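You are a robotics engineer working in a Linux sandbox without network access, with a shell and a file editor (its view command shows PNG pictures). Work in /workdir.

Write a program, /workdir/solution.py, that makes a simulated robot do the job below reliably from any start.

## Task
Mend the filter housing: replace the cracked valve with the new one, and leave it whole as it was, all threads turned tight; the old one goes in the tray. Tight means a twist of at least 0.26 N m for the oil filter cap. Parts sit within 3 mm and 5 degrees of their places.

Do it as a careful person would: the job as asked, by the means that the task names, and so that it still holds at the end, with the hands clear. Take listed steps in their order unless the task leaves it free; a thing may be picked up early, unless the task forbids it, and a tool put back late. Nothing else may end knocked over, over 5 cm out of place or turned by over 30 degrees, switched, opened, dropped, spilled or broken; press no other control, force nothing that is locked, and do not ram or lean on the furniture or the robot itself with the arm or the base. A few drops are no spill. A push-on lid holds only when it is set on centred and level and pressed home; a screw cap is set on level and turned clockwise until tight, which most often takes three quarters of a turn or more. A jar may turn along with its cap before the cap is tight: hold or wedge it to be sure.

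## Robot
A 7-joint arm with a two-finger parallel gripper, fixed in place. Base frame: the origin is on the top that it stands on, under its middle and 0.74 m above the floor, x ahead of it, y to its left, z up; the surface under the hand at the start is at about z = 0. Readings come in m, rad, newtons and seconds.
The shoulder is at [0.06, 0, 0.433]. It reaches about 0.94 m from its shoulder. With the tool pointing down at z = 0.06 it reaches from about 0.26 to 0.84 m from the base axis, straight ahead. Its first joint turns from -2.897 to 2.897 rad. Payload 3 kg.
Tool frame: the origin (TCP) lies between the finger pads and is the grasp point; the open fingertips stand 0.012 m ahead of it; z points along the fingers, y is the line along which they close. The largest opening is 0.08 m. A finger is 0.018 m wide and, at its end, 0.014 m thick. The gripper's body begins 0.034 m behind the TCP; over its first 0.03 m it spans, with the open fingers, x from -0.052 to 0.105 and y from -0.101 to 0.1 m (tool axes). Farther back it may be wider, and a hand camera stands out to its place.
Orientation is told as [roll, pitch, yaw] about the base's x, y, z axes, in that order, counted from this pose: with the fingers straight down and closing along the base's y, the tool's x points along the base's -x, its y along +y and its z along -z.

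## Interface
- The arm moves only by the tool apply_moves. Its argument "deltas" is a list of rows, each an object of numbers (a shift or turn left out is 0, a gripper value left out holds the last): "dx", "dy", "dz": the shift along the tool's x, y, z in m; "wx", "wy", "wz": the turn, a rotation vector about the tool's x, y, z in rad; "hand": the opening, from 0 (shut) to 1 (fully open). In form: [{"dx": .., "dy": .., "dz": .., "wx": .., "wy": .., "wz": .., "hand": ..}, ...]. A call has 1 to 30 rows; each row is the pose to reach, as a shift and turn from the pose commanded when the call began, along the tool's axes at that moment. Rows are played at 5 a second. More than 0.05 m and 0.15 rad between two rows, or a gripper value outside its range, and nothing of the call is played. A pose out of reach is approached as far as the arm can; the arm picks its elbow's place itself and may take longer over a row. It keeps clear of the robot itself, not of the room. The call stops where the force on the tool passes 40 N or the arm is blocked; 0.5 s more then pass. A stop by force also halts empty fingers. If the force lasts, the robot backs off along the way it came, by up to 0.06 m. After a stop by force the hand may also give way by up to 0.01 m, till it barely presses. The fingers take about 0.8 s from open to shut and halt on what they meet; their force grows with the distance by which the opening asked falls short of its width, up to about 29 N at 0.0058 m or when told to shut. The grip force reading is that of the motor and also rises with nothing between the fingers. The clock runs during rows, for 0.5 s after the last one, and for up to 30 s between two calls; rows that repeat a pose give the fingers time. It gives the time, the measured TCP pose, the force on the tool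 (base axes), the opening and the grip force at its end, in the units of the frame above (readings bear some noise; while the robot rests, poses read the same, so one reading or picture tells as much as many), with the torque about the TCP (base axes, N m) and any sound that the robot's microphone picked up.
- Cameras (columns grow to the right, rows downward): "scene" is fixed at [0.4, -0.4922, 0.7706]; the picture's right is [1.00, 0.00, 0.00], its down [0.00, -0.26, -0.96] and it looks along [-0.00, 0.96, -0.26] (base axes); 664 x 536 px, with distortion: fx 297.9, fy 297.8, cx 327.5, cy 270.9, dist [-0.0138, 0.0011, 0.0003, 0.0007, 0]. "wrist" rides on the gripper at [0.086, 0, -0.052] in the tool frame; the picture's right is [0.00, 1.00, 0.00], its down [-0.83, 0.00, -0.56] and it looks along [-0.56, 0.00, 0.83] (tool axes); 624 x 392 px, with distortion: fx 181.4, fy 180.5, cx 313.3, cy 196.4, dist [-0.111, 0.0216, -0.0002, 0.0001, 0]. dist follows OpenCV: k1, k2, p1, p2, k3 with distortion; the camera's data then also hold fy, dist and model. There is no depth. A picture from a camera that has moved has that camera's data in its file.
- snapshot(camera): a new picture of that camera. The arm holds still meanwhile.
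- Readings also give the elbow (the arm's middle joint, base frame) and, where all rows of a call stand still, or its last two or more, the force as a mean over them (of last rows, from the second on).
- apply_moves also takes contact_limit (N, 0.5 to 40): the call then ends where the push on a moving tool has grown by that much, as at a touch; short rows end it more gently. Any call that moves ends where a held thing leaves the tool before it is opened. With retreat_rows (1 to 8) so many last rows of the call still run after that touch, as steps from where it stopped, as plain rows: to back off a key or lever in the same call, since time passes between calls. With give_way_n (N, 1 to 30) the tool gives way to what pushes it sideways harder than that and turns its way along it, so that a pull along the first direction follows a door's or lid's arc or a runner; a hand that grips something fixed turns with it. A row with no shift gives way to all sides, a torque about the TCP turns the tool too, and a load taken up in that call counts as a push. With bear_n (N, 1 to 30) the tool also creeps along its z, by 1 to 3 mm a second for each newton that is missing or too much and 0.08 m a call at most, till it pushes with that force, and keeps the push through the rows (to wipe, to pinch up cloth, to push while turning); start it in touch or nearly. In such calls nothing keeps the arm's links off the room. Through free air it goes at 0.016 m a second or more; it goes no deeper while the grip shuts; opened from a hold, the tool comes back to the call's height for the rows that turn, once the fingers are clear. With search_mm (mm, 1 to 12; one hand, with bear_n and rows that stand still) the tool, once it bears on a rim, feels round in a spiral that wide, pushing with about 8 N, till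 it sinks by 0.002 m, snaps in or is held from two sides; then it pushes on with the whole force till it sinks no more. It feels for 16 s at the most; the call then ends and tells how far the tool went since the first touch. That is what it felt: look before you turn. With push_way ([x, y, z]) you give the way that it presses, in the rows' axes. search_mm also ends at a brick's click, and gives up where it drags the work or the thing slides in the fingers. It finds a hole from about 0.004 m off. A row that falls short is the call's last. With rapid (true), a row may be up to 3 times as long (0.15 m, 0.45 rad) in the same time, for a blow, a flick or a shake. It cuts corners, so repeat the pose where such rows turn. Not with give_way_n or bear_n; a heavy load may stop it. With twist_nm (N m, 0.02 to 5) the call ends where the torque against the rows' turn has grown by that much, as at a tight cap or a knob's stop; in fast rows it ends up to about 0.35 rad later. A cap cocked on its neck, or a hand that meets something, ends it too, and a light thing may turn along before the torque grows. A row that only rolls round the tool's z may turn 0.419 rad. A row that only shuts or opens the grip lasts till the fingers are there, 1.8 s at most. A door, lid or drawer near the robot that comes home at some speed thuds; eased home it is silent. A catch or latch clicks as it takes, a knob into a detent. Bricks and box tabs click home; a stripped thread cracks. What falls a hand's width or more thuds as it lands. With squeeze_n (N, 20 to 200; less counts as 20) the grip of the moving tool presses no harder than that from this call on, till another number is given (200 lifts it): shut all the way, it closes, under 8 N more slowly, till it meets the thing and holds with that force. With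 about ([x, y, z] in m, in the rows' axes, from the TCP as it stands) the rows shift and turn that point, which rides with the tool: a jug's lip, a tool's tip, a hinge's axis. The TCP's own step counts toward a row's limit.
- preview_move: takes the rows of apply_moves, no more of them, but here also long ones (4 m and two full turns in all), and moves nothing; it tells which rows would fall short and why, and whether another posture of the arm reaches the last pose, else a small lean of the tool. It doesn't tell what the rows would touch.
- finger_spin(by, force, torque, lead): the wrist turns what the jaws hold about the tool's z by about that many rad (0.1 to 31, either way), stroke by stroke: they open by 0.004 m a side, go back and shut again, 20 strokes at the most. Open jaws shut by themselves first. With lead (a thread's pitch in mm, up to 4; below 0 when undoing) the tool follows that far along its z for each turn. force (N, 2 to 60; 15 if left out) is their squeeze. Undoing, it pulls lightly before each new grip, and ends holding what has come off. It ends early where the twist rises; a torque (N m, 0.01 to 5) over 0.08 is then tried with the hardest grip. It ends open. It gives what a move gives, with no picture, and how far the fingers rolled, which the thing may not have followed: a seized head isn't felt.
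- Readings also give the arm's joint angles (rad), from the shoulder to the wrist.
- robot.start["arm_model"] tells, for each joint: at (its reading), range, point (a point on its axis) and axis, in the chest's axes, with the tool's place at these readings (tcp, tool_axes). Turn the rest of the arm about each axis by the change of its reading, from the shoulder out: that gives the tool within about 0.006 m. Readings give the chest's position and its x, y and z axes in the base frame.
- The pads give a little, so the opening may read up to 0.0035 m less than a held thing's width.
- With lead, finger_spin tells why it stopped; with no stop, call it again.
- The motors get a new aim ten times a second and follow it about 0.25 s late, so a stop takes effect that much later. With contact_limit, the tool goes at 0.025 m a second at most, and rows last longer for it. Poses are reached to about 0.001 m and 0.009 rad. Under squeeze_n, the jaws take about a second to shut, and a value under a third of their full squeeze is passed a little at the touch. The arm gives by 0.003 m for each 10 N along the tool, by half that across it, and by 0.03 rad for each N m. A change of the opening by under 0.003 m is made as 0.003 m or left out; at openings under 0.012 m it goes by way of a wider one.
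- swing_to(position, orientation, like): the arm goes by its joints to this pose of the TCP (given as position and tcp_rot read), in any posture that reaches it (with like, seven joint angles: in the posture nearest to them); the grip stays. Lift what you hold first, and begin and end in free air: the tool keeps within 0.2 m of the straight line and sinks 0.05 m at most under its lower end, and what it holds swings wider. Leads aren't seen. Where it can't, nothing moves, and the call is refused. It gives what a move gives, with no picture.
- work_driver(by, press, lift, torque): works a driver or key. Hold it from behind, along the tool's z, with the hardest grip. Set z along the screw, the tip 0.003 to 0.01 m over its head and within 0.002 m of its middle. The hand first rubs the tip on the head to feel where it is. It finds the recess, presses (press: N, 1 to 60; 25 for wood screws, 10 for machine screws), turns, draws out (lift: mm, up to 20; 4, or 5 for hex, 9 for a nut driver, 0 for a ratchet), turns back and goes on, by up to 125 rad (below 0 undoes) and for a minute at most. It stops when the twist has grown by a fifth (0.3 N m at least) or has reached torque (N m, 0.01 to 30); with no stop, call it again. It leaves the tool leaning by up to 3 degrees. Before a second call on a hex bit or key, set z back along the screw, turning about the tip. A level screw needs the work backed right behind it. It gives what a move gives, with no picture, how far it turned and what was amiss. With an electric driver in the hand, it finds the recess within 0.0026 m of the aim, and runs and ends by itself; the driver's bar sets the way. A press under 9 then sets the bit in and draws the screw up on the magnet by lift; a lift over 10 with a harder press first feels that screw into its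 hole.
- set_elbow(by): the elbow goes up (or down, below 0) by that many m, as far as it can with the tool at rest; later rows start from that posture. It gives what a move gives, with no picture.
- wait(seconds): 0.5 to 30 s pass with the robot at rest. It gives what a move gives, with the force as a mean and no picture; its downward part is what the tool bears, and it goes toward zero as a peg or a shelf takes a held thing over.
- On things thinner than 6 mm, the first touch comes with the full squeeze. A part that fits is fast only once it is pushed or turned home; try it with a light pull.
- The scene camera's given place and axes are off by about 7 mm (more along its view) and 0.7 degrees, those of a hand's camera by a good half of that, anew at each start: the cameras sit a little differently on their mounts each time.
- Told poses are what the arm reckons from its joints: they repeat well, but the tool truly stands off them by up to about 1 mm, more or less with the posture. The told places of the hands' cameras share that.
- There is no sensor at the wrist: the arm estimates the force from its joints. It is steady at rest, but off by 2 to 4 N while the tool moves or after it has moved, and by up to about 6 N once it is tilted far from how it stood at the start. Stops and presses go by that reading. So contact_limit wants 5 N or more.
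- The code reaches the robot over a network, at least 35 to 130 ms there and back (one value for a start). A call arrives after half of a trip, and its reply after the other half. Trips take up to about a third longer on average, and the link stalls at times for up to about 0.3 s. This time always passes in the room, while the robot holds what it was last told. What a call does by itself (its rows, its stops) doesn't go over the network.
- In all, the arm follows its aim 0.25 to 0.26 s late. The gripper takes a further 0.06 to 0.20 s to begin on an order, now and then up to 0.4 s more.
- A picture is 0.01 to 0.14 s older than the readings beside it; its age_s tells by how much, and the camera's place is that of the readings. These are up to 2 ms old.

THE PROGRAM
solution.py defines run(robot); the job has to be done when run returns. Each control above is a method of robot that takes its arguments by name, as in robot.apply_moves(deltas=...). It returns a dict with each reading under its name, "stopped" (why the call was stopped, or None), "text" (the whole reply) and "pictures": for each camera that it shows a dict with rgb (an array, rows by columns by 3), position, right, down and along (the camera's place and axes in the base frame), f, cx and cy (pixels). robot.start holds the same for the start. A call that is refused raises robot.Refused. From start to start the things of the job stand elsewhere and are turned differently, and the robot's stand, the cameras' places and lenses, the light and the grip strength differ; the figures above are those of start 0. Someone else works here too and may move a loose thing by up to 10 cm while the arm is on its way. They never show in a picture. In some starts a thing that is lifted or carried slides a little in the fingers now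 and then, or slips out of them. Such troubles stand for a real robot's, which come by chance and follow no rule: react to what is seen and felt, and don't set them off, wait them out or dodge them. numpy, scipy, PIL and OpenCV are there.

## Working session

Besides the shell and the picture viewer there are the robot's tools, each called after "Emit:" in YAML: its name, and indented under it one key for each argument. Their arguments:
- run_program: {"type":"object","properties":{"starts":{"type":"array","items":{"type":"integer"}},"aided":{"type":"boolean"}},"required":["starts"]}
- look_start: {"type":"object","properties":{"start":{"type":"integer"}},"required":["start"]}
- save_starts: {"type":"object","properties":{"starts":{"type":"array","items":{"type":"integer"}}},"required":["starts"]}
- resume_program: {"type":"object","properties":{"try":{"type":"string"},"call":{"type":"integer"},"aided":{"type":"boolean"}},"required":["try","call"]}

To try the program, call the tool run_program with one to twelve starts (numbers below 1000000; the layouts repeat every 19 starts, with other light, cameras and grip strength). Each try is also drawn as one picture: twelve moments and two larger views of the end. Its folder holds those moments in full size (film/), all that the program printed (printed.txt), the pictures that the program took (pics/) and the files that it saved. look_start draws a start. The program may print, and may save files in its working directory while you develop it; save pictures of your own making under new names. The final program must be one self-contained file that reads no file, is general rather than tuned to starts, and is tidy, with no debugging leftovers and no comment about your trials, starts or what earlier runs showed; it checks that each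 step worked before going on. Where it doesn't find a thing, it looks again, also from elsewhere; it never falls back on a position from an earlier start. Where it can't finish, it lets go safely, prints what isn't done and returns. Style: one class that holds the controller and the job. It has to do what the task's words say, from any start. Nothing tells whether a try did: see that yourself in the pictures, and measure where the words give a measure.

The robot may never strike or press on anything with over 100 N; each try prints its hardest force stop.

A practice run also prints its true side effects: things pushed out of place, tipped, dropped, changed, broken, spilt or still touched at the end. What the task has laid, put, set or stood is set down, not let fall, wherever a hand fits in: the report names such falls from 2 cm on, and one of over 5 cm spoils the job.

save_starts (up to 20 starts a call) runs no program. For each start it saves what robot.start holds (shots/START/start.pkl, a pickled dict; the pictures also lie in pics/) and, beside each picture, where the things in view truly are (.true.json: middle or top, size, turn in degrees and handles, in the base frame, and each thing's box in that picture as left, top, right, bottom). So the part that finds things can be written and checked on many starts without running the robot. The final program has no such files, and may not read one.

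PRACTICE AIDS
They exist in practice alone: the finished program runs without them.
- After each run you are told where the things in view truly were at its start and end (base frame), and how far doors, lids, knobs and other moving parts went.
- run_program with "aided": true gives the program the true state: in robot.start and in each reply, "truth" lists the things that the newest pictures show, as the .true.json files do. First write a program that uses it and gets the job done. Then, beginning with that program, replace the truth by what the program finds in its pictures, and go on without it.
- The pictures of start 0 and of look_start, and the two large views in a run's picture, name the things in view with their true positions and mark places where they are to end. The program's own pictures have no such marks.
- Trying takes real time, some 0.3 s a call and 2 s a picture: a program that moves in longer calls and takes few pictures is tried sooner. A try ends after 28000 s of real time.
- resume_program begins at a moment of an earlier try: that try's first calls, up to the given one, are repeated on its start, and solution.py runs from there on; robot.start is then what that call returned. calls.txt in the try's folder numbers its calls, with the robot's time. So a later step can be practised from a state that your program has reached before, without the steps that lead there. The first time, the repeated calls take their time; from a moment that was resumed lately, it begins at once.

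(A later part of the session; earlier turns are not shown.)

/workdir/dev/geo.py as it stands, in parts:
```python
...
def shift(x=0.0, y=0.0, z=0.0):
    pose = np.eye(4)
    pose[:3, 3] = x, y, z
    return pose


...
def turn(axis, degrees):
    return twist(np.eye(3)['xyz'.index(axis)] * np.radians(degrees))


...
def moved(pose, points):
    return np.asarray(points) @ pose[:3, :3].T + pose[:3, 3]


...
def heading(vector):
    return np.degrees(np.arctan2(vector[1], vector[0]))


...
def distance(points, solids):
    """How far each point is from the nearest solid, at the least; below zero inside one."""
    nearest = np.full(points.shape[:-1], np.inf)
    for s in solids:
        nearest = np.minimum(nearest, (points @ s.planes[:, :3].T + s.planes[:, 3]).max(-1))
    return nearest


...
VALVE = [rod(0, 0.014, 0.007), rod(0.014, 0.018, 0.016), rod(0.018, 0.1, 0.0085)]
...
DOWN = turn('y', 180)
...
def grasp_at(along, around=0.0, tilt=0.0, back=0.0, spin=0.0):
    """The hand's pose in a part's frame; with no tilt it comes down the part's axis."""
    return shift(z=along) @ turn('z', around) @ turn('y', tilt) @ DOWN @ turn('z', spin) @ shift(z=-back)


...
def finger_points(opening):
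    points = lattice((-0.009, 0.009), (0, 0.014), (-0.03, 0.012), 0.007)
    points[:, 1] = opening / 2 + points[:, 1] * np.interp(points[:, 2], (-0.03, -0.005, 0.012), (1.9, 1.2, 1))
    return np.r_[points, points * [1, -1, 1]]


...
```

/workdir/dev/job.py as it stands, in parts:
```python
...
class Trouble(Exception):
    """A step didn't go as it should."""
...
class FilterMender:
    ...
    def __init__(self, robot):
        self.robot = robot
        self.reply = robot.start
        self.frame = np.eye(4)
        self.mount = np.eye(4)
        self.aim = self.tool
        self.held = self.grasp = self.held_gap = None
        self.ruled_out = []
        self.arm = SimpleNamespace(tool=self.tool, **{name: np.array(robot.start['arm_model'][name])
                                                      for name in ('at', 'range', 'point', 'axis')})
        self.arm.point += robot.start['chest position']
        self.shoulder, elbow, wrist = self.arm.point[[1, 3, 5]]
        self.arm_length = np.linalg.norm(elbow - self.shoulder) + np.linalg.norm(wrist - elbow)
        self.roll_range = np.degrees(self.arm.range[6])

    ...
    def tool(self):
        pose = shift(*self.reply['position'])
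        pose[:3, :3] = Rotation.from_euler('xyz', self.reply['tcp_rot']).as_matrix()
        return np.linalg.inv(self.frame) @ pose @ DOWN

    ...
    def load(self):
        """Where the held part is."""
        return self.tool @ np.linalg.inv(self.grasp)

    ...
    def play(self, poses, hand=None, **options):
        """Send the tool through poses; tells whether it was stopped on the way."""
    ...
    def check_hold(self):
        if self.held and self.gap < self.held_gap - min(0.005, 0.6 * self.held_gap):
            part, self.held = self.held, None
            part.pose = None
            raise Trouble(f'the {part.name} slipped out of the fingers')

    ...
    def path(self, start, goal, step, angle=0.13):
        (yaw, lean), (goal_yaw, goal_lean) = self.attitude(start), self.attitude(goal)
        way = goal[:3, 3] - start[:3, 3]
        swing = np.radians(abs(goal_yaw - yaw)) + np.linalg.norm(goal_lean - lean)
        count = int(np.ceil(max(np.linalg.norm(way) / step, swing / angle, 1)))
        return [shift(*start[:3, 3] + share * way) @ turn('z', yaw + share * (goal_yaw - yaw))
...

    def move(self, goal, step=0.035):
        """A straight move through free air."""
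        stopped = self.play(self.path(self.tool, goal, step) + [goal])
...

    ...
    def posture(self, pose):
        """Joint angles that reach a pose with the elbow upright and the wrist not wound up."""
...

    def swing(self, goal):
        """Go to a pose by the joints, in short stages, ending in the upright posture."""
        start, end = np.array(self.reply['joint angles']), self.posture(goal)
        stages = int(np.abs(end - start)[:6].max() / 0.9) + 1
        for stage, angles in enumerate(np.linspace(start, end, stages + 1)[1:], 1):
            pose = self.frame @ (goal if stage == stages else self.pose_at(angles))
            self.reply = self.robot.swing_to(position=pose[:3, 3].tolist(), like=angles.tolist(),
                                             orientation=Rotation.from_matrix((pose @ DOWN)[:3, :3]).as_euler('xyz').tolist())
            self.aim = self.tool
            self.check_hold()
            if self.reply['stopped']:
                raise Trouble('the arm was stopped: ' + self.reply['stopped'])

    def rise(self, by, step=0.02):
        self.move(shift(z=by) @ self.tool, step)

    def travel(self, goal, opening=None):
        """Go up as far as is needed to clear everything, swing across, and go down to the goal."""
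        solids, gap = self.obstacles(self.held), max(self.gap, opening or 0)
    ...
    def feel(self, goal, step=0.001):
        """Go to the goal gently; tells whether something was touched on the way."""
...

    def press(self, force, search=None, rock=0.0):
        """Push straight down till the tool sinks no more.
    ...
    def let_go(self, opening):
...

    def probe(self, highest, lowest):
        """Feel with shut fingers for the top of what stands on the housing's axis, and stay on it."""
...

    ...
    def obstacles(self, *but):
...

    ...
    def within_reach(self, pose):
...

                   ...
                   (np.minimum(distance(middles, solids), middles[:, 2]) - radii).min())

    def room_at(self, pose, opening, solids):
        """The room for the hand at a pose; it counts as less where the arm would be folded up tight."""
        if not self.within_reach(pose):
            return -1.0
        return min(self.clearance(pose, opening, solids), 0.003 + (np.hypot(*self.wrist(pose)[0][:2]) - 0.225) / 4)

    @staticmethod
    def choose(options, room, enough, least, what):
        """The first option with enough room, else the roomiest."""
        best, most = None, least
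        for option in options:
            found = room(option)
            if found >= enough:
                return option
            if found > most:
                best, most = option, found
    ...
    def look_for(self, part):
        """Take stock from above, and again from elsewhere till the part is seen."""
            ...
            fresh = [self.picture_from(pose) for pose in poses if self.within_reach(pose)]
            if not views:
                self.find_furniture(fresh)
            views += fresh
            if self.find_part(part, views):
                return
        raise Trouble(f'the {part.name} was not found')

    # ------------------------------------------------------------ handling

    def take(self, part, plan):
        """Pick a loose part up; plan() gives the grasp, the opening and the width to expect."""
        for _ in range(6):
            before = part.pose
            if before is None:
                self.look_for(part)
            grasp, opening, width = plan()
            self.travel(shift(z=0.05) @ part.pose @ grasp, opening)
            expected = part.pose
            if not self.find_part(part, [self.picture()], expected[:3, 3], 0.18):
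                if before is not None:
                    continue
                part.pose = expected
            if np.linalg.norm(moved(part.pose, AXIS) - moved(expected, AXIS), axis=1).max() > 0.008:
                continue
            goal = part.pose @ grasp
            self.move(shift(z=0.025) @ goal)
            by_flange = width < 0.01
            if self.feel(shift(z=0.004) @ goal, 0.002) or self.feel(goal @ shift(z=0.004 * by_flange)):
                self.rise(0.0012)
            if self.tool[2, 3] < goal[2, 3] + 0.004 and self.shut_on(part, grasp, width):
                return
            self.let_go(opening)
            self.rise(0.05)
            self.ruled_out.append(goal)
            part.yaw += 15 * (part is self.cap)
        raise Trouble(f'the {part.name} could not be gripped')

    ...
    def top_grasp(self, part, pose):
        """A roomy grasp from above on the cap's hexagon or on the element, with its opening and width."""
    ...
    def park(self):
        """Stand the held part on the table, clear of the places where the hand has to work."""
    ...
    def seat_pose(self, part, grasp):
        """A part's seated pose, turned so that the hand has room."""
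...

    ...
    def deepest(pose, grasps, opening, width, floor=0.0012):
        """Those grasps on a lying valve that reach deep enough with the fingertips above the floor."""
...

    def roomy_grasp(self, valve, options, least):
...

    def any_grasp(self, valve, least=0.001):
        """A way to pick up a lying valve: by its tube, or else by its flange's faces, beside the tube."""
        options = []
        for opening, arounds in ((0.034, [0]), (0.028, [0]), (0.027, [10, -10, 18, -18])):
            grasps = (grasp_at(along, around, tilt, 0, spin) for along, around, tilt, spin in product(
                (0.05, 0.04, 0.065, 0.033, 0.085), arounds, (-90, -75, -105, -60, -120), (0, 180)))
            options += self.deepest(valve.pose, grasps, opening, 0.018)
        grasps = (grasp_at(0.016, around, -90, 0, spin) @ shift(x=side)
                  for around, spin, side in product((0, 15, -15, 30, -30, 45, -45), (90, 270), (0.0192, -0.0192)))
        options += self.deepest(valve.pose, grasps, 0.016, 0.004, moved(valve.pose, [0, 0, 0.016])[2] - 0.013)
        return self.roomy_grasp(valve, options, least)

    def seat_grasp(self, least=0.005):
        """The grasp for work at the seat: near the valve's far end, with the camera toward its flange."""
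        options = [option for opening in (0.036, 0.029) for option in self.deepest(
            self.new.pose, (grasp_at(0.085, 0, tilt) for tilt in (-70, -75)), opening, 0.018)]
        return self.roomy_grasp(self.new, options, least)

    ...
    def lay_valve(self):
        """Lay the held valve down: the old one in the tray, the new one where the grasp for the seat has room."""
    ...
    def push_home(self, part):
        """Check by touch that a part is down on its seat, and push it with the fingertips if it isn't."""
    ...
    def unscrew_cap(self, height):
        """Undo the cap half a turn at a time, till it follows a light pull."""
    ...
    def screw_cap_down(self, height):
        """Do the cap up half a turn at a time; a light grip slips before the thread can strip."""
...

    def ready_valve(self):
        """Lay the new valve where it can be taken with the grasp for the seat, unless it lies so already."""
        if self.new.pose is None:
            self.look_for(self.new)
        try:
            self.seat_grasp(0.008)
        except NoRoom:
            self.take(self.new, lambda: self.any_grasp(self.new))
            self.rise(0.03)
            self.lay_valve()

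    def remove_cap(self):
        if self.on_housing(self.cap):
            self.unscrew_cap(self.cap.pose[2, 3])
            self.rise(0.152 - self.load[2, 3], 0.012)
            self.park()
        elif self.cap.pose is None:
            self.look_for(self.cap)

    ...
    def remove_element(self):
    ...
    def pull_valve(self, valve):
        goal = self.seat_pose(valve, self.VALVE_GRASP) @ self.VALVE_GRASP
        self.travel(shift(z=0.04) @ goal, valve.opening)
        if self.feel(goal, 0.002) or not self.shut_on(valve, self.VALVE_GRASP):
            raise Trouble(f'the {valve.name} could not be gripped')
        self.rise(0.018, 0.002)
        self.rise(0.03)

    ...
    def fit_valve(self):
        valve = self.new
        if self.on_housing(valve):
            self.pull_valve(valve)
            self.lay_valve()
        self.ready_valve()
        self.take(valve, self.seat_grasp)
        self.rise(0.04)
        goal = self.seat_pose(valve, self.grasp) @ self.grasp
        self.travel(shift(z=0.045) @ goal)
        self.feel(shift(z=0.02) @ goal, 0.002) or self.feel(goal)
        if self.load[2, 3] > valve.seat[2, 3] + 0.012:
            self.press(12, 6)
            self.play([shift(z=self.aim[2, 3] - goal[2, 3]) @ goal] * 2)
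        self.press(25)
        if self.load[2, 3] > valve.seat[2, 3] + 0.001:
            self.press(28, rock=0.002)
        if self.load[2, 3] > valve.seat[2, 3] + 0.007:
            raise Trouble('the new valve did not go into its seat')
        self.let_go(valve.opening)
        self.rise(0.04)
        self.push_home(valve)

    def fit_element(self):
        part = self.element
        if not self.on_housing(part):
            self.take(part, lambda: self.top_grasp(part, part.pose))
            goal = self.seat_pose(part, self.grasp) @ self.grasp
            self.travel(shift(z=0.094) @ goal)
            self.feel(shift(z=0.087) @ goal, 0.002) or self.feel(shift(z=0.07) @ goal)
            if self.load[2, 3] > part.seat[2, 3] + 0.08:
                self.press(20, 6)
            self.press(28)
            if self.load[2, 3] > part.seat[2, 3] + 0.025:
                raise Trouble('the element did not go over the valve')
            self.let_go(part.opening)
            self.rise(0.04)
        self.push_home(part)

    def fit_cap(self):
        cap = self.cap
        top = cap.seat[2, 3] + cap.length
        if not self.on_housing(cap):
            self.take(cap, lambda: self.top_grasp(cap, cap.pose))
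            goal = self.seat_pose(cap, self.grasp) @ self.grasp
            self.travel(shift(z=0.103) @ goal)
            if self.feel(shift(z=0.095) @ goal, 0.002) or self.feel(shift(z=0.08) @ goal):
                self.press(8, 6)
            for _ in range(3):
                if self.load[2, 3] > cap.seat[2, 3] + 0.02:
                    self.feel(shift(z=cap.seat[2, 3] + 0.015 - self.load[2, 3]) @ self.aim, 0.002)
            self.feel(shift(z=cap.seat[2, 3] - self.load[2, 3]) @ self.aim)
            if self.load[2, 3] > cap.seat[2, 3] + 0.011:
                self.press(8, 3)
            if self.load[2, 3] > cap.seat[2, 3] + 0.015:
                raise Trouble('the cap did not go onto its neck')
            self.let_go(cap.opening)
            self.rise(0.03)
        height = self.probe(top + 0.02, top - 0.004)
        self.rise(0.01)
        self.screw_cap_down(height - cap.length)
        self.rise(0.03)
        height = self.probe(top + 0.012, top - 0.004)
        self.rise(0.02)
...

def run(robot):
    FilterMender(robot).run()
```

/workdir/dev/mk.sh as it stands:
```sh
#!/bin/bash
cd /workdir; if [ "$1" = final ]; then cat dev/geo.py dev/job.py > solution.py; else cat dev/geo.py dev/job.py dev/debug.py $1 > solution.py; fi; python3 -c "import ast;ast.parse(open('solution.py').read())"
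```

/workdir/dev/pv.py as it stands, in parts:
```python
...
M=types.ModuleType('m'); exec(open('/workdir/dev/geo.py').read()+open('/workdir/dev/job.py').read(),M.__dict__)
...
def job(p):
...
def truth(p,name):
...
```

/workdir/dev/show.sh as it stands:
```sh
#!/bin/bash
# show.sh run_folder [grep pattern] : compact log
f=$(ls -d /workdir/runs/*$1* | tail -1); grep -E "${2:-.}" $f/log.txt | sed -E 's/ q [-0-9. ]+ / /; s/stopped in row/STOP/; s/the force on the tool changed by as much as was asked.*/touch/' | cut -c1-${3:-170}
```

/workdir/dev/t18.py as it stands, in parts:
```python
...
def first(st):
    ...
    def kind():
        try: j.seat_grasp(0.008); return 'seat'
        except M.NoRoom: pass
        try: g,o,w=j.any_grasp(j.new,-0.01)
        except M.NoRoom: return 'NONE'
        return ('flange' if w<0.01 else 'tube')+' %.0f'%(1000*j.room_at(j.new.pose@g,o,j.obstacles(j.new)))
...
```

```bash
cd /workdir && cat > dev/t19.py <<'E'
import sys; sys.path.insert(0,'dev')
from t18 import *
from itertools import product
for st in (2,9,14,17,3,15,6):
    j,p=first(st); v=j.new
    if st==14: j.cap.pose=j.element.pose=j.old.pose=None
    sol=j.obstacles(v); res=[]
    for around,spin,side,back in product((0,15,-15,30,-30,45,-45,60,-60),(90,270),(0.0192,-0.0192),(0.002,0.008)):
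        g=M.grasp_at(0.016,around,-90,back,spin)@M.shift(x=side); P=v.pose@g
        f=M.moved(P,M.finger_points(0.016)); pal=M.moved(P,M.PALM)
        res.append((round(1000*j.room_at(P,0.016,sol),1),around,spin,side,back,j.within_reach(P),'fing',round(1000*M.distance(f,sol).min(),1),'floor',round(1000*f[:,2].min(),1),'palm',round(1000*M.distance(pal,sol).min(),1),round(1000*pal[:,2].min(),1)))
    print(st); [print('  ',*r) for r in sorted(res,reverse=True)[:4]]
E
python3 dev/t19.py
```

```text
2
   4.7 -15 270 0.0192 0.008 True fing 17.0 floor 12.9 palm 4.7 47.3
   4.3 30 90 0.0192 0.008 True fing 38.0 floor 15.8 palm 4.3 42.7
   4.3 15 270 -0.0192 0.008 True fing 37.3 floor 12.9 palm 4.3 31.4
   4.2 -15 270 0.0192 0.002 True fing 15.4 floor 7.1 palm 4.2 41.5
9
   13.5 15 90 0.0192 0.008 True fing 9.7 floor 12.9 palm 13.5 47.3
   11.4 15 270 -0.0192 0.008 True fing 9.7 floor 12.9 palm 11.4 31.4
   9.2 0 270 -0.0192 0.008 True fing 4.0 floor 10.1 palm 9.2 49.2
   7.7 15 90 0.0192 0.002 True fing 5.5 floor 7.1 palm 7.7 41.5
14
   7.4 15 90 0.0192 0.008 True fing 10.4 floor 12.9 palm 7.4 47.3
   4.6 15 90 0.0192 0.002 True fing 6.1 floor 7.1 palm 4.6 41.5
   -4.5 0 90 0.0192 0.008 True fing 7.0 floor 10.1 palm -4.5 49.2
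   -8.0 0 90 -0.0192 0.008 True fing 24.0 floor 10.1 palm -8.0 49.2
17
   10.3 -15 90 0.0192 0.008 True fing 16.5 floor 3.0 palm 10.3 21.5
   8.4 -15 90 -0.0192 0.008 True fing 7.7 floor 12.9 palm 8.4 31.4
   6.2 0 90 0.0192 0.008 True fing 21.8 floor 10.1 palm 6.2 49.2
   5.0 -15 90 -0.0192 0.002 True fing 4.3 floor 7.1 palm 5.0 25.6
3
   -3.9 0 270 -0.0192 0.008 True fing 19.5 floor 11.8 palm -3.9 57.1
   -3.9 0 90 0.0192 0.008 True fing 19.5 floor 11.8 palm -3.9 57.1
   -4.4 15 270 -0.0192 0.008 True fing 21.1 floor 14.6 palm -4.4 33.6
   -4.4 15 90 0.0192 0.008 True fing 21.1 floor 14.6 palm -4.4 55.2
15
   -37.7 -15 270 0.0192 0.008 True fing 29.7 floor 12.9 palm -37.7 47.3
   -39.5 -15 270 0.0192 0.002 True fing 29.0 floor 7.1 palm -38.4 41.5
   -41.5 45 270 -0.0192 0.002 True fing 28.9 floor 14.3 palm -41.5 -22.9
   -41.9 45 270 -0.0192 0.008 True fing 28.5 floor 18.5 palm -41.9 -18.6
6
   6.9 -45 270 0.0192 0.008 True fing 2.7 floor 20.2 palm 6.9 34.9
   5.7 -30 270 0.0192 0.008 True fing 3.1 floor 17.4 palm 5.7 50.6
   2.8 -45 270 0.0192 0.002 True fing 1.3 floor 16.0 palm 2.8 30.6
   0.9 -30 90 -0.0192 0.008 True fing 3.1 floor 17.4 palm 0.9 8.2
```

```bash
cd /workdir && python3 - <<'E'
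s=open('dev/job.py').read()
def rep(a,b,n=1):
    global s
    assert s.count(a)==n,(a,s.count(a))
    s=s.replace(a,b)
def between(a,b,new):
    global s
    i=s.index(a); j=s.index(b,i); s=s[:i]+new+s[j:]

between("    def any_grasp","    def seat_grasp",'''    def any_grasp(self, valve, at_a_pinch=True):
        """A way to pick up a lying valve: by its tube, by its flange's faces beside the tube, or else above it."""
        options = []
        for opening, arounds in ((0.034, [0]), (0.028, [0]), (0.027, [10, -10, 18, -18])):
            grasps = (grasp_at(along, around, tilt, 0, spin) for along, around, tilt, spin in product(
                (0.05, 0.04, 0.065, 0.033, 0.085), arounds, (-90, -75, -105, -60, -120), (0, 180)))
            options += self.deepest(valve.pose, grasps, opening, 0.018)
        pinches = list(product((0, 15, -15, 30, -30, 45, -45), (90, 270)))
        lowest = moved(valve.pose, [0, 0, 0.016])[2] - 0.013
        options += self.deepest(valve.pose, (grasp_at(0.016, around, -90, 0, spin) @ shift(x=side) for around, spin in pinches
                                             for side in (0.0192, -0.0192)), 0.016, 0.004, lowest)
        try:
            return self.roomy_grasp(valve, options, 0.003)
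        except NoRoom:
            if not at_a_pinch:
                raise
        options += [(grasp_at(0.016, around, -90, 0.0225, spin), 0.018, 0.004) for around, spin in pinches]
        return self.roomy_grasp(valve, options, -0.004)

''')
rep("""            by_flange = width < 0.01
            if self.feel(shift(z=0.004) @ goal, 0.002) or self.feel(goal @ shift(z=0.004 * by_flange)):""",
"""            if self.feel(shift(z=0.004) @ goal, 0.002) or self.feel(goal):""")

rep("self.held = self.grasp = self.held_gap = None","self.held = self.grasp = self.held_gap = self.lost = None")
rep("""            part, self.held = self.held, None
            part.pose = None
            raise Trouble(f'the {part.name} slipped out of the fingers')""",
"""            self.lost, self.held = (self.held, self.load), None
            self.lost[0].pose = None
            raise Trouble(f'the {self.lost[0].name} slipped out of the fingers')""")

between("    def swing(self","    def rise",'''    def swing(self, goal):
        """Go to a pose by the joints, in short stages, ending in the upright posture."""
        start, end = np.array(self.reply['joint angles']), self.posture(goal)
        stages = np.linspace(start, end, int(np.abs(end - start)[:6].max() / 0.9) + 2)
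        for before, angles, pose in zip(stages, stages[1:], [*map(self.pose_at, stages[1:-1]), goal]):
            told = self.frame @ pose
            try:
                self.reply = self.robot.swing_to(position=told[:3, 3].tolist(), like=angles.tolist(),
                                                 orientation=Rotation.from_matrix((told @ DOWN)[:3, :3]).as_euler('xyz').tolist())
            except self.robot.Refused:
                for between in [*map(self.pose_at, np.linspace(before, angles, 5)[1:-1]), pose]:
                    self.move(between)
            self.aim = self.tool
            self.check_hold()
            if self.reply['stopped']:
                raise Trouble('the arm was stopped: ' + self.reply['stopped'])

''')

rep("""    # ------------------------------------------------------------ handling
""","""    def find_again(self, part, last_held):
        \"\"\"Find a part that has slipped out; it may have dropped back onto the housing.\"\"\"
        if part is self.cap:
            part.yaw = heading(last_held[:3, 0])
        top = part.seat[2, 3] + part.length
        if np.hypot(*last_held[:2, 3]) < 0.02:
            height = self.probe(last_held[2, 3] + part.length + 0.005, top - 0.006)
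            self.rise(0.02)
            if height > top - 0.003:
                part.pose = shift(z=height - top) @ part.seat @ turn('z', part.yaw)
                return
        self.look_for(part)

    # ------------------------------------------------------------ handling
""")

between("    def ready_valve","    def remove_cap",'''    def ready_valve(self, at_a_pinch=False):
        """Lay the new valve where it can be taken with the grasp for the seat, unless it lies so already."""
        if self.new.pose is None:
            self.look_for(self.new)
        with suppress(NoRoom):
            self.seat_grasp(0.008)
            return
        self.take(self.new, lambda: self.any_grasp(self.new, at_a_pinch))
        self.rise(0.03)
        self.lay_valve()

    def prepare(self):
        """Get the new valve ready while the table is still free, if the hand has room for that now."""
        with suppress(NoRoom):
            self.ready_valve()
        if self.held:
            raise Trouble('there is no room to lay the new valve down')

''')
rep("self.rise(0.152 - self.load[2, 3], 0.012)\n            self.park()","self.lift_clear()\n            self.park()")
rep("""        goal = self.seat_pose(valve, self.VALVE_GRASP) @ self.VALVE_GRASP
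        self.travel(shift(z=0.04) @ goal, valve.opening)""","""        goal = shift(z=self.raised(valve, valve.pose)) @ self.seat_pose(valve, self.VALVE_GRASP) @ self.VALVE_GRASP
        self.travel(shift(z=0.04) @ goal, valve.opening)""")
rep("        self.ready_valve()\n        self.take(valve, self.seat_grasp)","        self.ready_valve(at_a_pinch=True)\n        self.take(valve, self.seat_grasp)")

between("        if self.load[2, 3] > valve.seat[2, 3] + 0.012:","        self.let_go(valve.opening)",'''        if self.raised(valve) > 0.012:
            self.press(12, 6)
            self.play([shift(z=self.aim[2, 3] - goal[2, 3]) @ goal] * 2)
        self.press(25)
        if self.raised(valve) > 0.001:
            self.press(28, rock=0.002)
        if self.raised(valve) > 0.011:
            raise Trouble('the new valve did not go into its seat')
''')

between("    def fit_element","def run(robot):",'''    def fit_element(self):
        part = self.element
        if self.on_housing(part) and self.raised(part, part.pose) > 0.02:
            self.remove_element()
        if not self.on_housing(part):
            self.take(part, lambda: self.top_grasp(part, part.pose))
            goal = self.seat_pose(part, self.grasp) @ self.grasp
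            self.travel(shift(z=0.098) @ goal)
            self.feel(shift(z=0.087) @ goal, 0.002) or self.feel(shift(z=0.07) @ goal)
            if self.raised(part) > 0.08:
                self.press(20, 6)
            self.press(28)
            if self.raised(part) > 0.025:
                raise Trouble('the element did not go over the valve')
            self.let_go(part.opening)
            self.rise(0.04)
        self.push_home(part)

    def hang_cap(self):
        """Lower the cap over the element till it rests on its thread."""
        cap = self.cap
        self.take(cap, lambda: self.top_grasp(cap, cap.pose))
        goal = self.seat_pose(cap, self.grasp) @ self.grasp
        self.travel(shift(z=0.107) @ goal)
        if self.feel(shift(z=0.095) @ goal, 0.002) or self.feel(shift(z=0.08) @ goal):
            self.press(8, 6)
        for _ in range(3):
            if self.raised(cap) > 0.025:
                self.feel(shift(z=0.02 - self.raised(cap)) @ self.aim, 0.002)
        self.feel(shift(z=-self.raised(cap)) @ self.aim)
        if self.raised(cap) > 0.011:
            self.press(8, 3)
        if self.raised(cap) > 0.025:
            raise Trouble('the cap did not go over the element')
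        self.let_go(cap.opening)
        self.rise(0.03)

    def fit_cap(self):
        cap = self.cap
        top = cap.seat[2, 3] + cap.length
        if self.on_housing(cap) and self.raised(cap, cap.pose) > 0.025:
            self.remove_cap()
        if not self.on_housing(cap):
            self.hang_cap()
        height = self.probe(top + 0.025, top - 0.004)
        self.rise(0.01)
        if height < top + 0.012:
            self.screw_cap_down(height - cap.length)
            self.rise(0.03)
            height = self.probe(top + 0.012, top - 0.004)
            self.rise(0.02)
        if height > top + 0.002:
            self.unscrew_cap(height - cap.length)
            raise Trouble('the cap did not go down its thread')

    def recover(self):
        """Put down whatever is held, get the hand clear, and find what has slipped out."""
        if not self.held:
            self.let_go(max(self.gap, 0.03))
            self.rise(0.06)
        elif self.held.solids is VALVE:
            self.rise(0.04)
            self.lay_valve()
        else:
            if np.hypot(*self.load[:2, 3]) < 0.02:
                self.lift_clear()
            self.park()
        if self.lost:
            lost, self.lost = self.lost, None
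            self.find_again(*lost)

    def attempt(self, step):
        """Try a step a few times; tells whether it got done."""
        for count in range(5):
            try:
                if count:
                    self.recover()
                step()
                return True
            except (Trouble, self.robot.Refused) as trouble:
                print(f'{step.__name__}: {trouble}')
        return False

    def withdraw(self):
        """Set down anything that is still held, at the worst on what lies below it, and lift the hand clear."""
        with suppress(Trouble, self.robot.Refused):
            if self.held:
                self.recover()
        with suppress(Trouble, self.robot.Refused):
            if self.held:
                self.feel(shift(z=-self.tool[2, 3]) @ self.aim, 0.002)
        with suppress(Trouble, self.robot.Refused):
            self.let_go(self.gap + 0.015)
            self.rise(0.06)

    def run(self):
        steps = [self.find_housing, self.prepare, self.remove_cap, self.remove_element, self.remove_valve,
                 self.fit_valve, self.fit_element, self.fit_cap]
        while steps and self.attempt(steps[0]):
            steps.pop(0)
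        self.withdraw()
        if steps:
            print('Not done:', ', '.join(step.__name__.replace('_', ' ') for step in steps))


''')
rep('''    @staticmethod
    def on_housing(part):''','''    def lift_clear(self):
        """Lift the held cap or element straight up off the housing."""
        self.rise(max(0.156 - self.load[2, 3], 0), 0.012)

    def raised(self, part, pose=None):
        """How far a part is above its seat, at a pose or as it is held."""
        return (self.load if pose is None else pose)[2, 3] - part.seat[2, 3]

    @staticmethod
    def on_housing(part):''')
open('dev/job.py','w').write(s)
g=open('dev/geo.py').read()
g=g.replace("from itertools import product","from contextlib import suppress\nfrom itertools import product")
open('dev/geo.py','w').write(g)
E
sed -i 's/j.any_grasp(j.new,-0.01)/j.any_grasp(j.new,False)/' dev/t18.py; dev/mk.sh; python3 dev/t18.py 2>&1 | awk '{print $1,$(NF-4),$(NF-3),$(NF-2),$(NF-1),$NF}' | tr '\n' ';'
```

```text
0 -137.] tube 12 | seat;1 tube 11 | tube 11;2 flange 4 | flange 4;3 tube 6 | tube 8;4 tube 11 | tube 11;5 tube 12 | tube 17;6 tube 7 | tube 7;7 flange 17 | flange 17;8 flange 15 | tube 12;9 flange 8 | flange 8;10 tube 17 | tube 17;11 tube 13 | tube 13;12 flange 15 | flange 15;13 tube 12 | tube 12;14 -188.] NONE | flange 5;15 tube 6 | tube 6;16 tube 16 | tube 16;17 flange 10 | flange 10;18 tube 13 | tube 13;
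```

Emit:
run_program:
  starts: [59,64,65,66,69,71,74,63]
  aided: true

```text
start 59: the program ran to its end; ended at 611 s after 308 calls; force stops 0; side effects: none; picture: runs/034_start59/film.png
truly, at the start (base frame, m): new valve middle [0.303, 0.553, 0.013], turned 11.0 degrees; oil filter cap middle [0.301, 0.364, 0.106], turned 45.0 degrees; scrap tray top [0.576, 0.484, 0.004], turned 45.0 degrees; leaflet middle [0.131, 0.602, 0.133], turned 44.0 degrees; valve holder middle [0.463, 0.569, 0.01], turned 45.0 degrees; tray middle [0.576, 0.484, 0.014], turned 45.0 degrees
truly, at the end (base frame, m): oil filter cap middle [0.301, 0.364, 0.106], turned 44.0 degrees; cracked valve middle [0.572, 0.488, 0.018], turned 134.0 degrees; scrap tray top [0.576, 0.484, 0.004], turned 45.0 degrees; leaflet middle [0.131, 0.602, 0.133], turned 44.0 degrees; valve holder middle [0.463, 0.569, 0.01], turned 45.0 degrees; tray middle [0.576, 0.484, 0.014], turned 45.0 degrees
calls 308 sim 610.5 cpu 41

start 64: the program ran to its end; ended at 572 s after 297 calls; force stops 0; side effects: none; picture: runs/034_start64/film.png
truly, at the start (base frame, m): new valve middle [0.367, 0.552, 0.013], turned 39.0 degrees; oil filter cap middle [0.23, 0.435, 0.106], turned 45.0 degrees; scrap tray top [0.505, 0.555, 0.004], turned 45.0 degrees
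truly, at the end (base frame, m): oil filter cap middle [0.23, 0.435, 0.106], turned 45.0 degrees; cracked valve middle [0.502, 0.559, 0.018], turned 135.0 degrees; scrap tray top [0.505, 0.555, 0.004], turned 45.0 degrees; leaflet middle [0.108, 0.685, 0.133], turned 44.0 degrees; valve holder middle [0.392, 0.64, 0.01], turned 45.0 degrees; tray middle [0.505, 0.555, 0.014], turned 45.0 degrees
calls 297 sim 571.7 cpu 31

start 65: the program ran to its end; ended at 266 s after 132 calls; force stops 0; side effects: none; picture: runs/034_start65/film.png
truly, at the start (base frame, m): new valve middle [0.466, 0.465, 0.013], turned -109.0 degrees; oil filter cap middle [0.301, 0.435, 0.106], turned 45.0 degrees; scrap tray top [0.576, 0.555, 0.004], turned 45.0 degrees; leaflet middle [0.19, 0.575, 0.133], turned 44.0 degrees; tray middle [0.576, 0.555, 0.014], turned 45.0 degrees
truly, at the end (base frame, m): oil filter element middle [0.297, 0.433, 0.167], turned 44.0 degrees; new valve middle [0.484, 0.393, 0.013], turned -39.0 degrees; oil filter cap middle [0.34, 0.24, 0.058], turned 105.0 degrees; cracked valve middle [0.299, 0.434, 0.079], turned 45.0 degrees; scrap tray top [0.576, 0.555, 0.004], turned 45.0 degrees; leaflet middle [0.19, 0.575, 0.133], turned 44.0 degrees; valve holder middle [0.463, 0.64, 0.01], turned 45.0 degrees; tray middle [0.576, 0.555, 0.014], turned 45.0 degrees
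remove_element: there is no room to put the element down
remove_element: there is no room to put the element down
remove_element: there is no room to put the element down
remove_element: there is no room to put the element down
remove_element: there is no room to put the element down
Not done: remove element, remove valve, fit valve, fit element, fit cap
calls 132 sim 265.7 cpu 29

start 66: the program ran to its end; ended at 538 s after 287 calls; force stops 0; side effects: none; picture: runs/034_start66/film.png
truly, at the start (base frame, m): new valve middle [0.374, 0.616, 0.013], turned 42.0 degrees; oil filter cap middle [0.265, 0.47, 0.106], turned 45.0 degrees; scrap tray top [0.541, 0.591, 0.004], turned 45.0 degrees; tray middle [0.541, 0.591, 0.014], turned 45.0 degrees
truly, at the end (base frame, m): oil filter cap middle [0.265, 0.47, 0.106], turned 44.0 degrees; cracked valve middle [0.541, 0.59, 0.018], turned 135.0 degrees; scrap tray top [0.541, 0.591, 0.004], turned 45.0 degrees; leaflet middle [0.184, 0.715, 0.133], turned 47.0 degrees; valve holder middle [0.428, 0.675, 0.01], turned 45.0 degrees; tray middle [0.541, 0.591, 0.014], turned 45.0 degrees
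calls 287 sim 538.5 cpu 22

start 69: the program ran to its end; ended at 605 s after 307 calls; force stops 0; side effects: none; picture: runs/034_start69/film.png
truly, at the start (base frame, m): new valve middle [0.069, -0.674, 0.013], turned -141.0 degrees; oil filter cap middle [0.145, -0.52, 0.106], turned -90.0 degrees; scrap tray top [0.035, -0.8, 0.004], turned -90.0 degrees
truly, at the end (base frame, m): oil filter cap middle [0.145, -0.52, 0.106], turned -90.0 degrees; cracked valve middle [0.029, -0.8, 0.018], turned 0.0 degrees; scrap tray top [0.035, -0.8, 0.004], turned -90.0 degrees; leaflet middle [0.381, -0.434, 0.133], turned -82.0 degrees; valve holder middle [0.175, -0.78, 0.01], turned -90.0 degrees; tray middle [0.035, -0.8, 0.014], turned -90.0 degrees
calls 307 sim 604.8 cpu 31

start 71: the program ran to its end; ended at 381 s after 210 calls; force stops 5, the hardest at 188 N; side effects: none; picture: runs/034_start71/film.png
truly, at the start (base frame, m): new valve middle [0.239, 0.609, 0.013], turned 112.0 degrees; oil filter cap middle [0.265, 0.47, 0.106], turned 45.0 degrees; scrap tray top [0.541, 0.591, 0.004], turned 45.0 degrees; leaflet middle [0.098, 0.691, 0.133], turned 45.0 degrees
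truly, at the end (base frame, m): oil filter element middle [0.404, 0.432, 0.046], turned -15.0 degrees; new valve middle [0.286, 0.316, 0.013], turned -156.0 degrees; oil filter cap middle [0.188, 0.285, 0.058], turned 142.0 degrees; cracked valve middle [0.545, 0.587, 0.018], turned 135.0 degrees; scrap tray top [0.541, 0.591, 0.004], turned 45.0 degrees; tray middle [0.541, 0.591, 0.014], turned 45.0 degrees; valve holder middle [0.428, 0.675, 0.01], turned 45.0 degrees
fit_valve: the new valve could not be gripped
fit_valve: the arm was stopped: stopped in row 5: the force on the tool passed its limit at 188 N (the readings are from after the stop); the commanded pose is now the measured one
fit_valve: the arm was stopped: stopped in row 4: the force on the tool passed its limit at 108 N (the readings are from after the stop); the commanded pose is now the measured one
fit_valve: the arm was stopped: stopped in row 4: the force on the tool passed its limit at 60 N (the readings are from after the stop); the commanded pose is now the measured one
fit_valve: the arm was stopped: stopped in row 5: the force on the tool passed its limit at 40 N (the readings are from after the stop); the commanded pose is now the measured one
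Not done: fit valve, fit element, fit cap
calls 210 sim 381.2 cpu 55

start 74: the program ran to its end; ended at 284 s after 165 calls; force stops 0; side effects: none; picture: runs/034_start74/film.png
truly, at the start (base frame, m): new valve middle [0.324, 0.616, 0.013], turned -67.0 degrees; oil filter cap middle [0.3, 0.435, 0.106], turned 45.0 degrees; scrap tray top [0.576, 0.555, 0.004], turned 45.0 degrees; leaflet middle [0.147, 0.636, 0.133], turned 43.0 degrees
truly, at the end (base frame, m): new valve middle [0.324, 0.616, 0.013], turned -67.0 degrees; leaflet middle [0.147, 0.636, 0.133], turned 43.0 degrees
fit_valve: there is no room to grip the new valve
fit_valve: there is no room to grip the new valve
fit_valve: there is no room to grip the new valve
fit_valve: there is no room to grip the new valve
fit_valve: there is no room to grip the new valve
Not done: fit valve, fit element, fit cap
calls 165 sim 283.7 cpu 27

start 63: the program ran to its end; ended at 562 s after 302 calls; force stops 0; side effects: none; picture: runs/034_start63/film.png
truly, at the start (base frame, m): new valve middle [0.392, 0.422, 0.016], turned -99.0 degrees; oil filter cap middle [0.265, 0.329, 0.106], turned 45.0 degrees; scrap tray top [0.541, 0.449, 0.004], turned 45.0 degrees; tray middle [0.541, 0.449, 0.014], turned 45.0 degrees; valve holder middle [0.428, 0.534, 0.01], turned 45.0 degrees
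truly, at the end (base frame, m): oil filter cap middle [0.265, 0.329, 0.106], turned 45.0 degrees; cracked valve middle [0.54, 0.45, 0.018], turned 135.0 degrees; scrap tray top [0.541, 0.449, 0.004], turned 45.0 degrees; leaflet middle [0.144, 0.517, 0.133], turned 43.0 degrees; valve holder middle [0.428, 0.534, 0.01], turned 45.0 degrees; tray middle [0.541, 0.449, 0.014], turned 45.0 degrees
calls 302 sim 561.5 cpu 22
```

```bash
cd /workdir && dev/show.sh 034_start71 . 160 | awk '/fit_valve/{f=1} f' | grep -v "set_fingers<travel" | sed -n 1,75p
```

```text
(no output)
```

View /workdir/runs/034_start71/film.png

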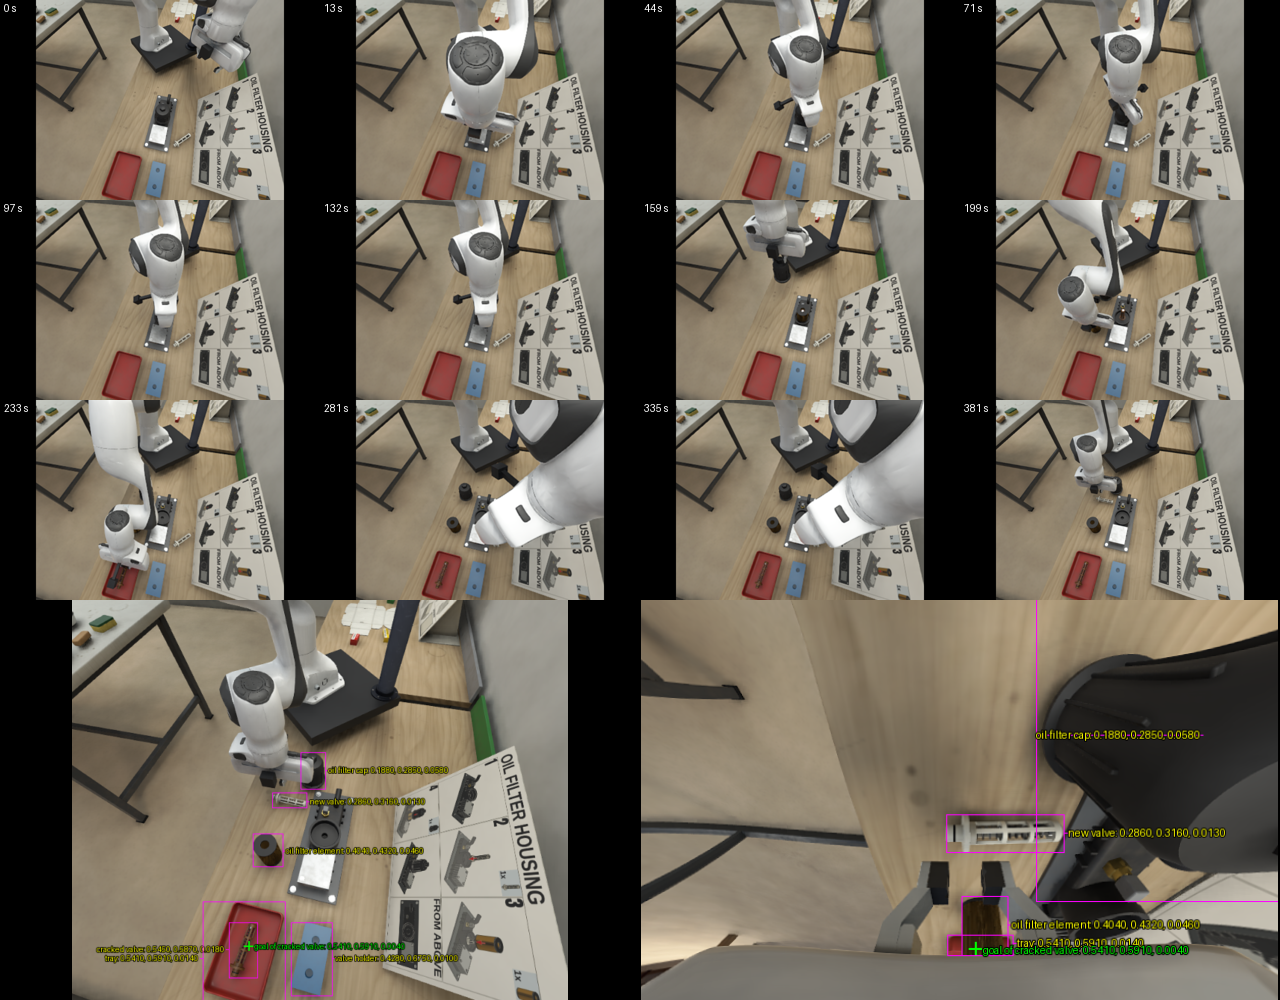

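```bash
cd /workdir && dev/show.sh 034_start71 . 150 | awk '/ t2[5-9][0-9] /{f=1} f' | grep -v -E "set_fingers<travel|snapshot" | sed -n 1,80p
```

```text
139 swing<travel<take t251 p -100.7 67.7 75.5 F 1 1 -1 Tz-0.02 gap15.9 
   FOUND new valve -64.0 44.0 19.4 err -144.0 -72.4 6.4 tilt 95/94
141 move<take<ready_valve t253 p -97.7 64.3 50.0 F -0 1 1 Tz0.06 gap15.9 
142 feel<take<ready_valve t256 p -97.6 63.9 28.6 F 0 1 1 Tz0.01 gap15.9 
143 feel<take<ready_valve t257 p -97.3 64.1 25.1 F 0 2 1 Tz0.01 gap15.9 
144 set_fingers<shut_on<take t258 p -97.3 64.1 25.1 F 0 2 1 Tz0.01 gap0.0 
145 set_fingers<let_go<take t259 p -97.3 64.1 25.1 F 0 2 1 Tz0.00 gap15.9 
146 move<rise<take t261 p -96.9 64.3 75.0 F 0 -0 -1 Tz-0.03 gap15.9 
147 move<travel<take t263 p -96.7 64.3 94.7 F -0 1 -1 Tz-0.04 gap15.9 
148 swing<travel<take t265 p -96.1 43.4 95.0 F -0 1 -0 Tz0.10 gap15.9 
   NOT FOUND new valve 80 116 13
151 move<travel<picture_from t270 p -95.8 43.4 330.1 F -0 -0 -1 Tz-0.05 gap18.9 
152 swing<travel<picture_from t272 p 140.4 40.1 330.2 F -0 1 -0 Tz-0.03 gap18.9 
   FOUND new valve 79.2 117.6 13.1 err -0.8 1.3 0.1 tilt 95/94
154 swing<travel<take t281 p 89.5 82.0 330.0 F 1 1 -1 Tz0.03 gap18.9 
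156 move<travel<take t285 p 89.3 80.6 72.5 F 1 3 -1 Tz-0.10 gap15.9 
   FOUND new valve -67.0 47.8 19.4 err -147.0 -68.5 6.4 tilt 95/94
158 move<travel<take t289 p 89.9 81.4 95.5 F 1 2 -1 Tz0.03 gap15.9 
159 swing<travel<take t291 p -99.4 47.2 95.5 F 0 0 -1 Tz0.05 gap15.9 
   NOT FOUND new valve 80 116 13
162 move<travel<picture_from t296 p -98.5 47.4 330.3 F 1 -0 -1 Tz-0.06 gap18.9 
163 swing<travel<picture_from t298 p 140.0 39.7 330.6 F -1 1 -2 Tz-0.03 gap18.9 
   FOUND new valve 80.0 117.0 13.1 err 0.1 0.7 0.1 tilt 95/94
165 swing<travel<take t308 p 90.7 80.9 330.8 F 0 -0 -1 Tz-0.01 gap18.9 
167 move<travel<take t312 p 89.8 79.2 72.7 F 0 1 -1 Tz0.04 gap15.9 
   FOUND new valve -65.2 47.9 19.4 err -145.1 -68.4 6.4 tilt 95/94
   TROUBLE the new valve could not be gripped
169 set_fingers<let_go<recover t314 p 89.9 79.3 73.0 F 0 1 -1 Tz0.05 gap30.0 
170 move<rise<recover t315 p 89.8 80.0 133.0 F 1 1 -0 Tz0.02 gap30.0 
   RECOVERED new valve 80 116 13 t94; il filter cap -129 -126 58 t0; ilter element 71 -125 46 t0; cracked valve 280 -116 18 t95;
173 swing<travel<take t319 p -97.3 46.9 132.8 F 0 1 0 Tz0.07 gap30.0 
175 move<travel<take t321 p -97.2 48.4 94.8 F 1 1 0 Tz-0.02 gap18.1 
   NOT FOUND new valve 80 116 13
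177 move<travel<picture_from t325 p -96.9 47.9 329.7 F 1 2 -1 Tz0.03 gap18.1 
178 swing<travel<picture_from t327 p 140.0 39.9 329.4 F 0 0 -1 Tz0.15 gap18.1 
   FOUND new valve 79.7 117.4 13.1 err -0.2 1.0 0.1 tilt 95/94
180 swing<travel<take t335 p 89.8 80.6 329.5 F 1 1 -0 Tz-0.08 gap18.1 
182 move<travel<take t339 p 89.9 82.3 72.9 F -0 1 -1 Tz-0.05 gap15.1 
   FOUND new valve 79.3 115.8 13.1 err -0.7 -0.6 0.1 tilt 95/94
184 move<take<ready_valve t340 p 91.3 79.1 47.3 F -1 2 -0 Tz0.08 gap15.1 
185 feel<take<ready_valve t343 p 90.0 79.5 27.4 F 0 1 -0 Tz0.13 gap15.1 
186 feel<take<ready_valve t344 p 89.8 79.7 22.8 F 0 1 0 Tz0.07 gap15.1 
187 set_fingers<shut_on<take t345 p 90.2 80.1 23.9 F 0 1 1 Tz0.02 gap3.5 
188 set_fingers<shut_on<take t346 p 90.2 80.1 24.0 F 0 1 2 Tz0.02 gap3.5 
189 move<rise<ready_valve t347 p 89.8 80.5 54.2 F 1 2 -1 Tz0.01 gap3.2 
190 move<travel<set_down t350 p 89.8 80.3 144.2 F 0 1 -2 Tz0.07 gap3.2 
191 swing<travel<set_down t352 p 27.0 -88.4 139.8 F 1 2 -0 Tz0.08 gap3.2 
192 swing<travel<set_down t353 p -119.3 -174.3 144.8 F 2 1 -0 Tz0.01 gap3.2 
193 move<travel<set_down t355 p -118.2 -172.9 84.4 F -0 1 -2 Tz-0.02 gap3.2 STOP 5: the force on the tool passed its limit at 188 N (the read
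   TROUBLE the arm was stopped: STOP 5: the force on the tool passed its limit at 188 N (the readings are from after the stop); the commanded pose is 
194 move<rise<recover t356 p -118.7 -173.0 124.9 F -0 1 -2 Tz0.03 gap3.2 
195 swing<travel<set_down t358 p -119.4 -173.5 124.6 F -0 2 -0 Tz0.00 gap3.2 
196 move<travel<set_down t359 p -118.7 -174.3 85.7 F 0 1 0 Tz0.02 gap3.2 STOP 4: the force on the tool passed its limit at 108 N (the read
   TROUBLE the arm was stopped: STOP 4: the force on the tool passed its limit at 108 N (the readings are from after the stop); the commanded pose is 
197 move<rise<recover t360 p -118.9 -174.7 126.9 F 1 0 -2 Tz-0.01 gap3.2 
198 swing<travel<set_down t362 p -119.4 -173.5 126.5 F 1 0 -1 Tz0.03 gap3.2 
199 move<travel<set_down t363 p -119.1 -174.7 68.3 F 1 1 -1 Tz0.08 gap3.2 STOP 4: the force on the tool passed its limit at 60 N (the readi
   TROUBLE the arm was stopped: STOP 4: the force on the tool passed its limit at 60 N (the readings are from after the stop); the commanded pose is n
200 move<rise<recover t364 p -119.4 -174.7 108.7 F -1 1 -2 Tz0.06 gap3.2 
201 move<travel<set_down t366 p -119.5 -174.5 123.5 F 0 1 -3 Tz0.01 gap3.2 
202 swing<travel<set_down t367 p -119.7 -173.6 123.6 F 0 1 -3 Tz-0.05 gap3.2 
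203 move<travel<set_down t368 p -117.3 -173.3 66.3 F 2 1 -1 Tz-0.01 gap3.2 STOP 5: the force on the tool passed its limit at 40 N (the readi
   TROUBLE the arm was stopped: STOP 5: the force on the tool passed its limit at 40 N (the readings are from after the stop); the commanded pose is n
204 move<rise<recover t369 p -118.2 -174.5 106.6 F 1 1 -1 Tz0.08 gap3.2 
205 move<travel<set_down t371 p -118.2 -173.8 120.9 F 1 1 -1 Tz-0.01 gap3.2 
206 swing<travel<set_down t372 p -119.0 -174.2 120.6 F 2 1 -0 Tz0.02 gap3.2 
207 move<travel<set_down t374 p -113.8 -158.8 59.6 F 0 1 -1 Tz0.00 gap3.2 STOP 5: the force on the tool passed its limit at 50 N (the readi
   TROUBLE the arm was stopped: STOP 5: the force on the tool passed its limit at 50 N (the readings are from after the stop); the commanded pose is n
208 feel<withdraw<run t379 p -113.6 -158.4 15.9 F -0 1 1 Tz-0.02 gap3.5 STOP 23: touch
209 set_fingers<let_go<withdraw t380 p -113.7 -158.3 15.8 F 0 1 1 Tz-0.01 gap18.4 
210 move<rise<withdraw t381 p -114.0 -158.5 75.8 F 0 1 -2 Tz0.07 gap18.4 
```

```bash
cd /workdir && cat > dev/t20.py <<'E'
import sys; sys.path.insert(0,'dev')
from pv import *
P=load('034_start71')
for p in P[-8:]:
    print(p['n'],p['who'],p['held'],{k:(None if v is None else (v[:3,3]*1000).round().tolist()) for k,v in p['poses'].items() if k in('cap','element','new valve')})
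    print('   tool',(p['tool'][:3,3]*1000).round(),p['tool'][:3,1],p['tool'][:3,2], truth(p,'cap'))
E
python3 dev/t20.py; dev/show.sh 034_start71 "HOLD|park" 150
```

```text
161 picture<take<ready_valve None {'cap': [-130.0, -125.0, 0.0], 'element': [70.0, -125.0, 0.0], 'new valve': [-117.0, 47.0, 24.0]}
   tool [-99.  47.  95.] [-1.   -0.01  0.08] [-0.08 -0.   -1.  ] (array([-0.13, -0.13,  0.06]), 0, 105.0)
164 picture<picture_from<look_for None {'cap': [-130.0, -125.0, 0.0], 'element': [70.0, -125.0, 0.0], 'new valve': None}
   tool [140.  40. 331.] [-1.  0.  0.] [-0.  0. -1.] (array([-0.13, -0.13,  0.06]), 0, 105.0)
168 picture<take<ready_valve None {'cap': [-130.0, -125.0, 0.0], 'element': [70.0, -125.0, 0.0], 'new valve': [115.0, 82.0, 17.0]}
   tool [90. 79. 73.] [-0.7   0.71 -0.08] [-0.13 -0.24 -0.96] (array([-0.13, -0.13,  0.06]), 0, 105.0)
171 picture<_rec<attempt None {'cap': [-130.0, -125.0, 0.0], 'element': [70.0, -125.0, 0.0], 'new valve': [-115.0, 47.0, 24.0]}
   tool [ 90.  80. 133.] [-0.7   0.71 -0.08] [-0.13 -0.24 -0.96] (array([-0.13, -0.13,  0.06]), 0, 105.0)
172 picture<_rec<attempt None {'cap': [-130.0, -125.0, 0.0], 'element': [70.0, -125.0, 0.0], 'new valve': [-115.0, 47.0, 24.0]}
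   tool [ 90.  80. 133.] [-0.7   0.71 -0.08] [-0.13 -0.24 -0.96] (array([-0.13, -0.13,  0.06]), 0, 105.0)
176 picture<take<ready_valve None {'cap': [-130.0, -125.0, 0.0], 'element': [70.0, -125.0, 0.0], 'new valve': [-115.0, 47.0, 24.0]}
   tool [-97.  48.  95.] [-1.   -0.01  0.09] [-0.09  0.   -1.  ] (array([-0.13, -0.13,  0.06]), 0, 105.0)
179 picture<picture_from<look_for None {'cap': [-130.0, -125.0, 0.0], 'element': [70.0, -125.0, 0.0], 'new valve': None}
   tool [140.  40. 329.] [-1. -0.  0.] [-0.  0. -1.] (array([-0.13, -0.13,  0.06]), 0, 105.0)
183 picture<take<ready_valve None {'cap': [-130.0, -125.0, 0.0], 'element': [70.0, -125.0, 0.0], 'new valve': [115.0, 82.0, 17.0]}
   tool [90. 82. 73.] [-0.7   0.71 -0.08] [-0.12 -0.23 -0.96] (array([-0.13, -0.13,  0.06]), 0, 105.0)
   HOLD cap err -0.1 0.3 0.5 tilt 0.1/0
82 feel<set_down<park t163 p -129.8 -125.1 119.6 F 0 2 -0 Tz0.07 gap23.5 
83 feel<set_down<park t165 p -129.2 -124.9 114.6 F -0 2 -1 Tz0.07 gap23.5 STOP 8: touch
   HOLD element err -0.4 0.5 -0.5 tilt 0.4/1
105 feel<set_down<park t196 p 70.1 -125.0 84.3 F 1 1 -0 Tz0.05 gap54.0 
106 feel<set_down<park t199 p 70.2 -125.3 77.9 F -0 0 1 Tz0.17 gap54.0 STOP 10: touch
   HOLD old valve err 0.2 0.1 0.8 tilt 94.8/95
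   HOLD old valve err 0.4 -0.6 1.5 tilt 95.0/95
```

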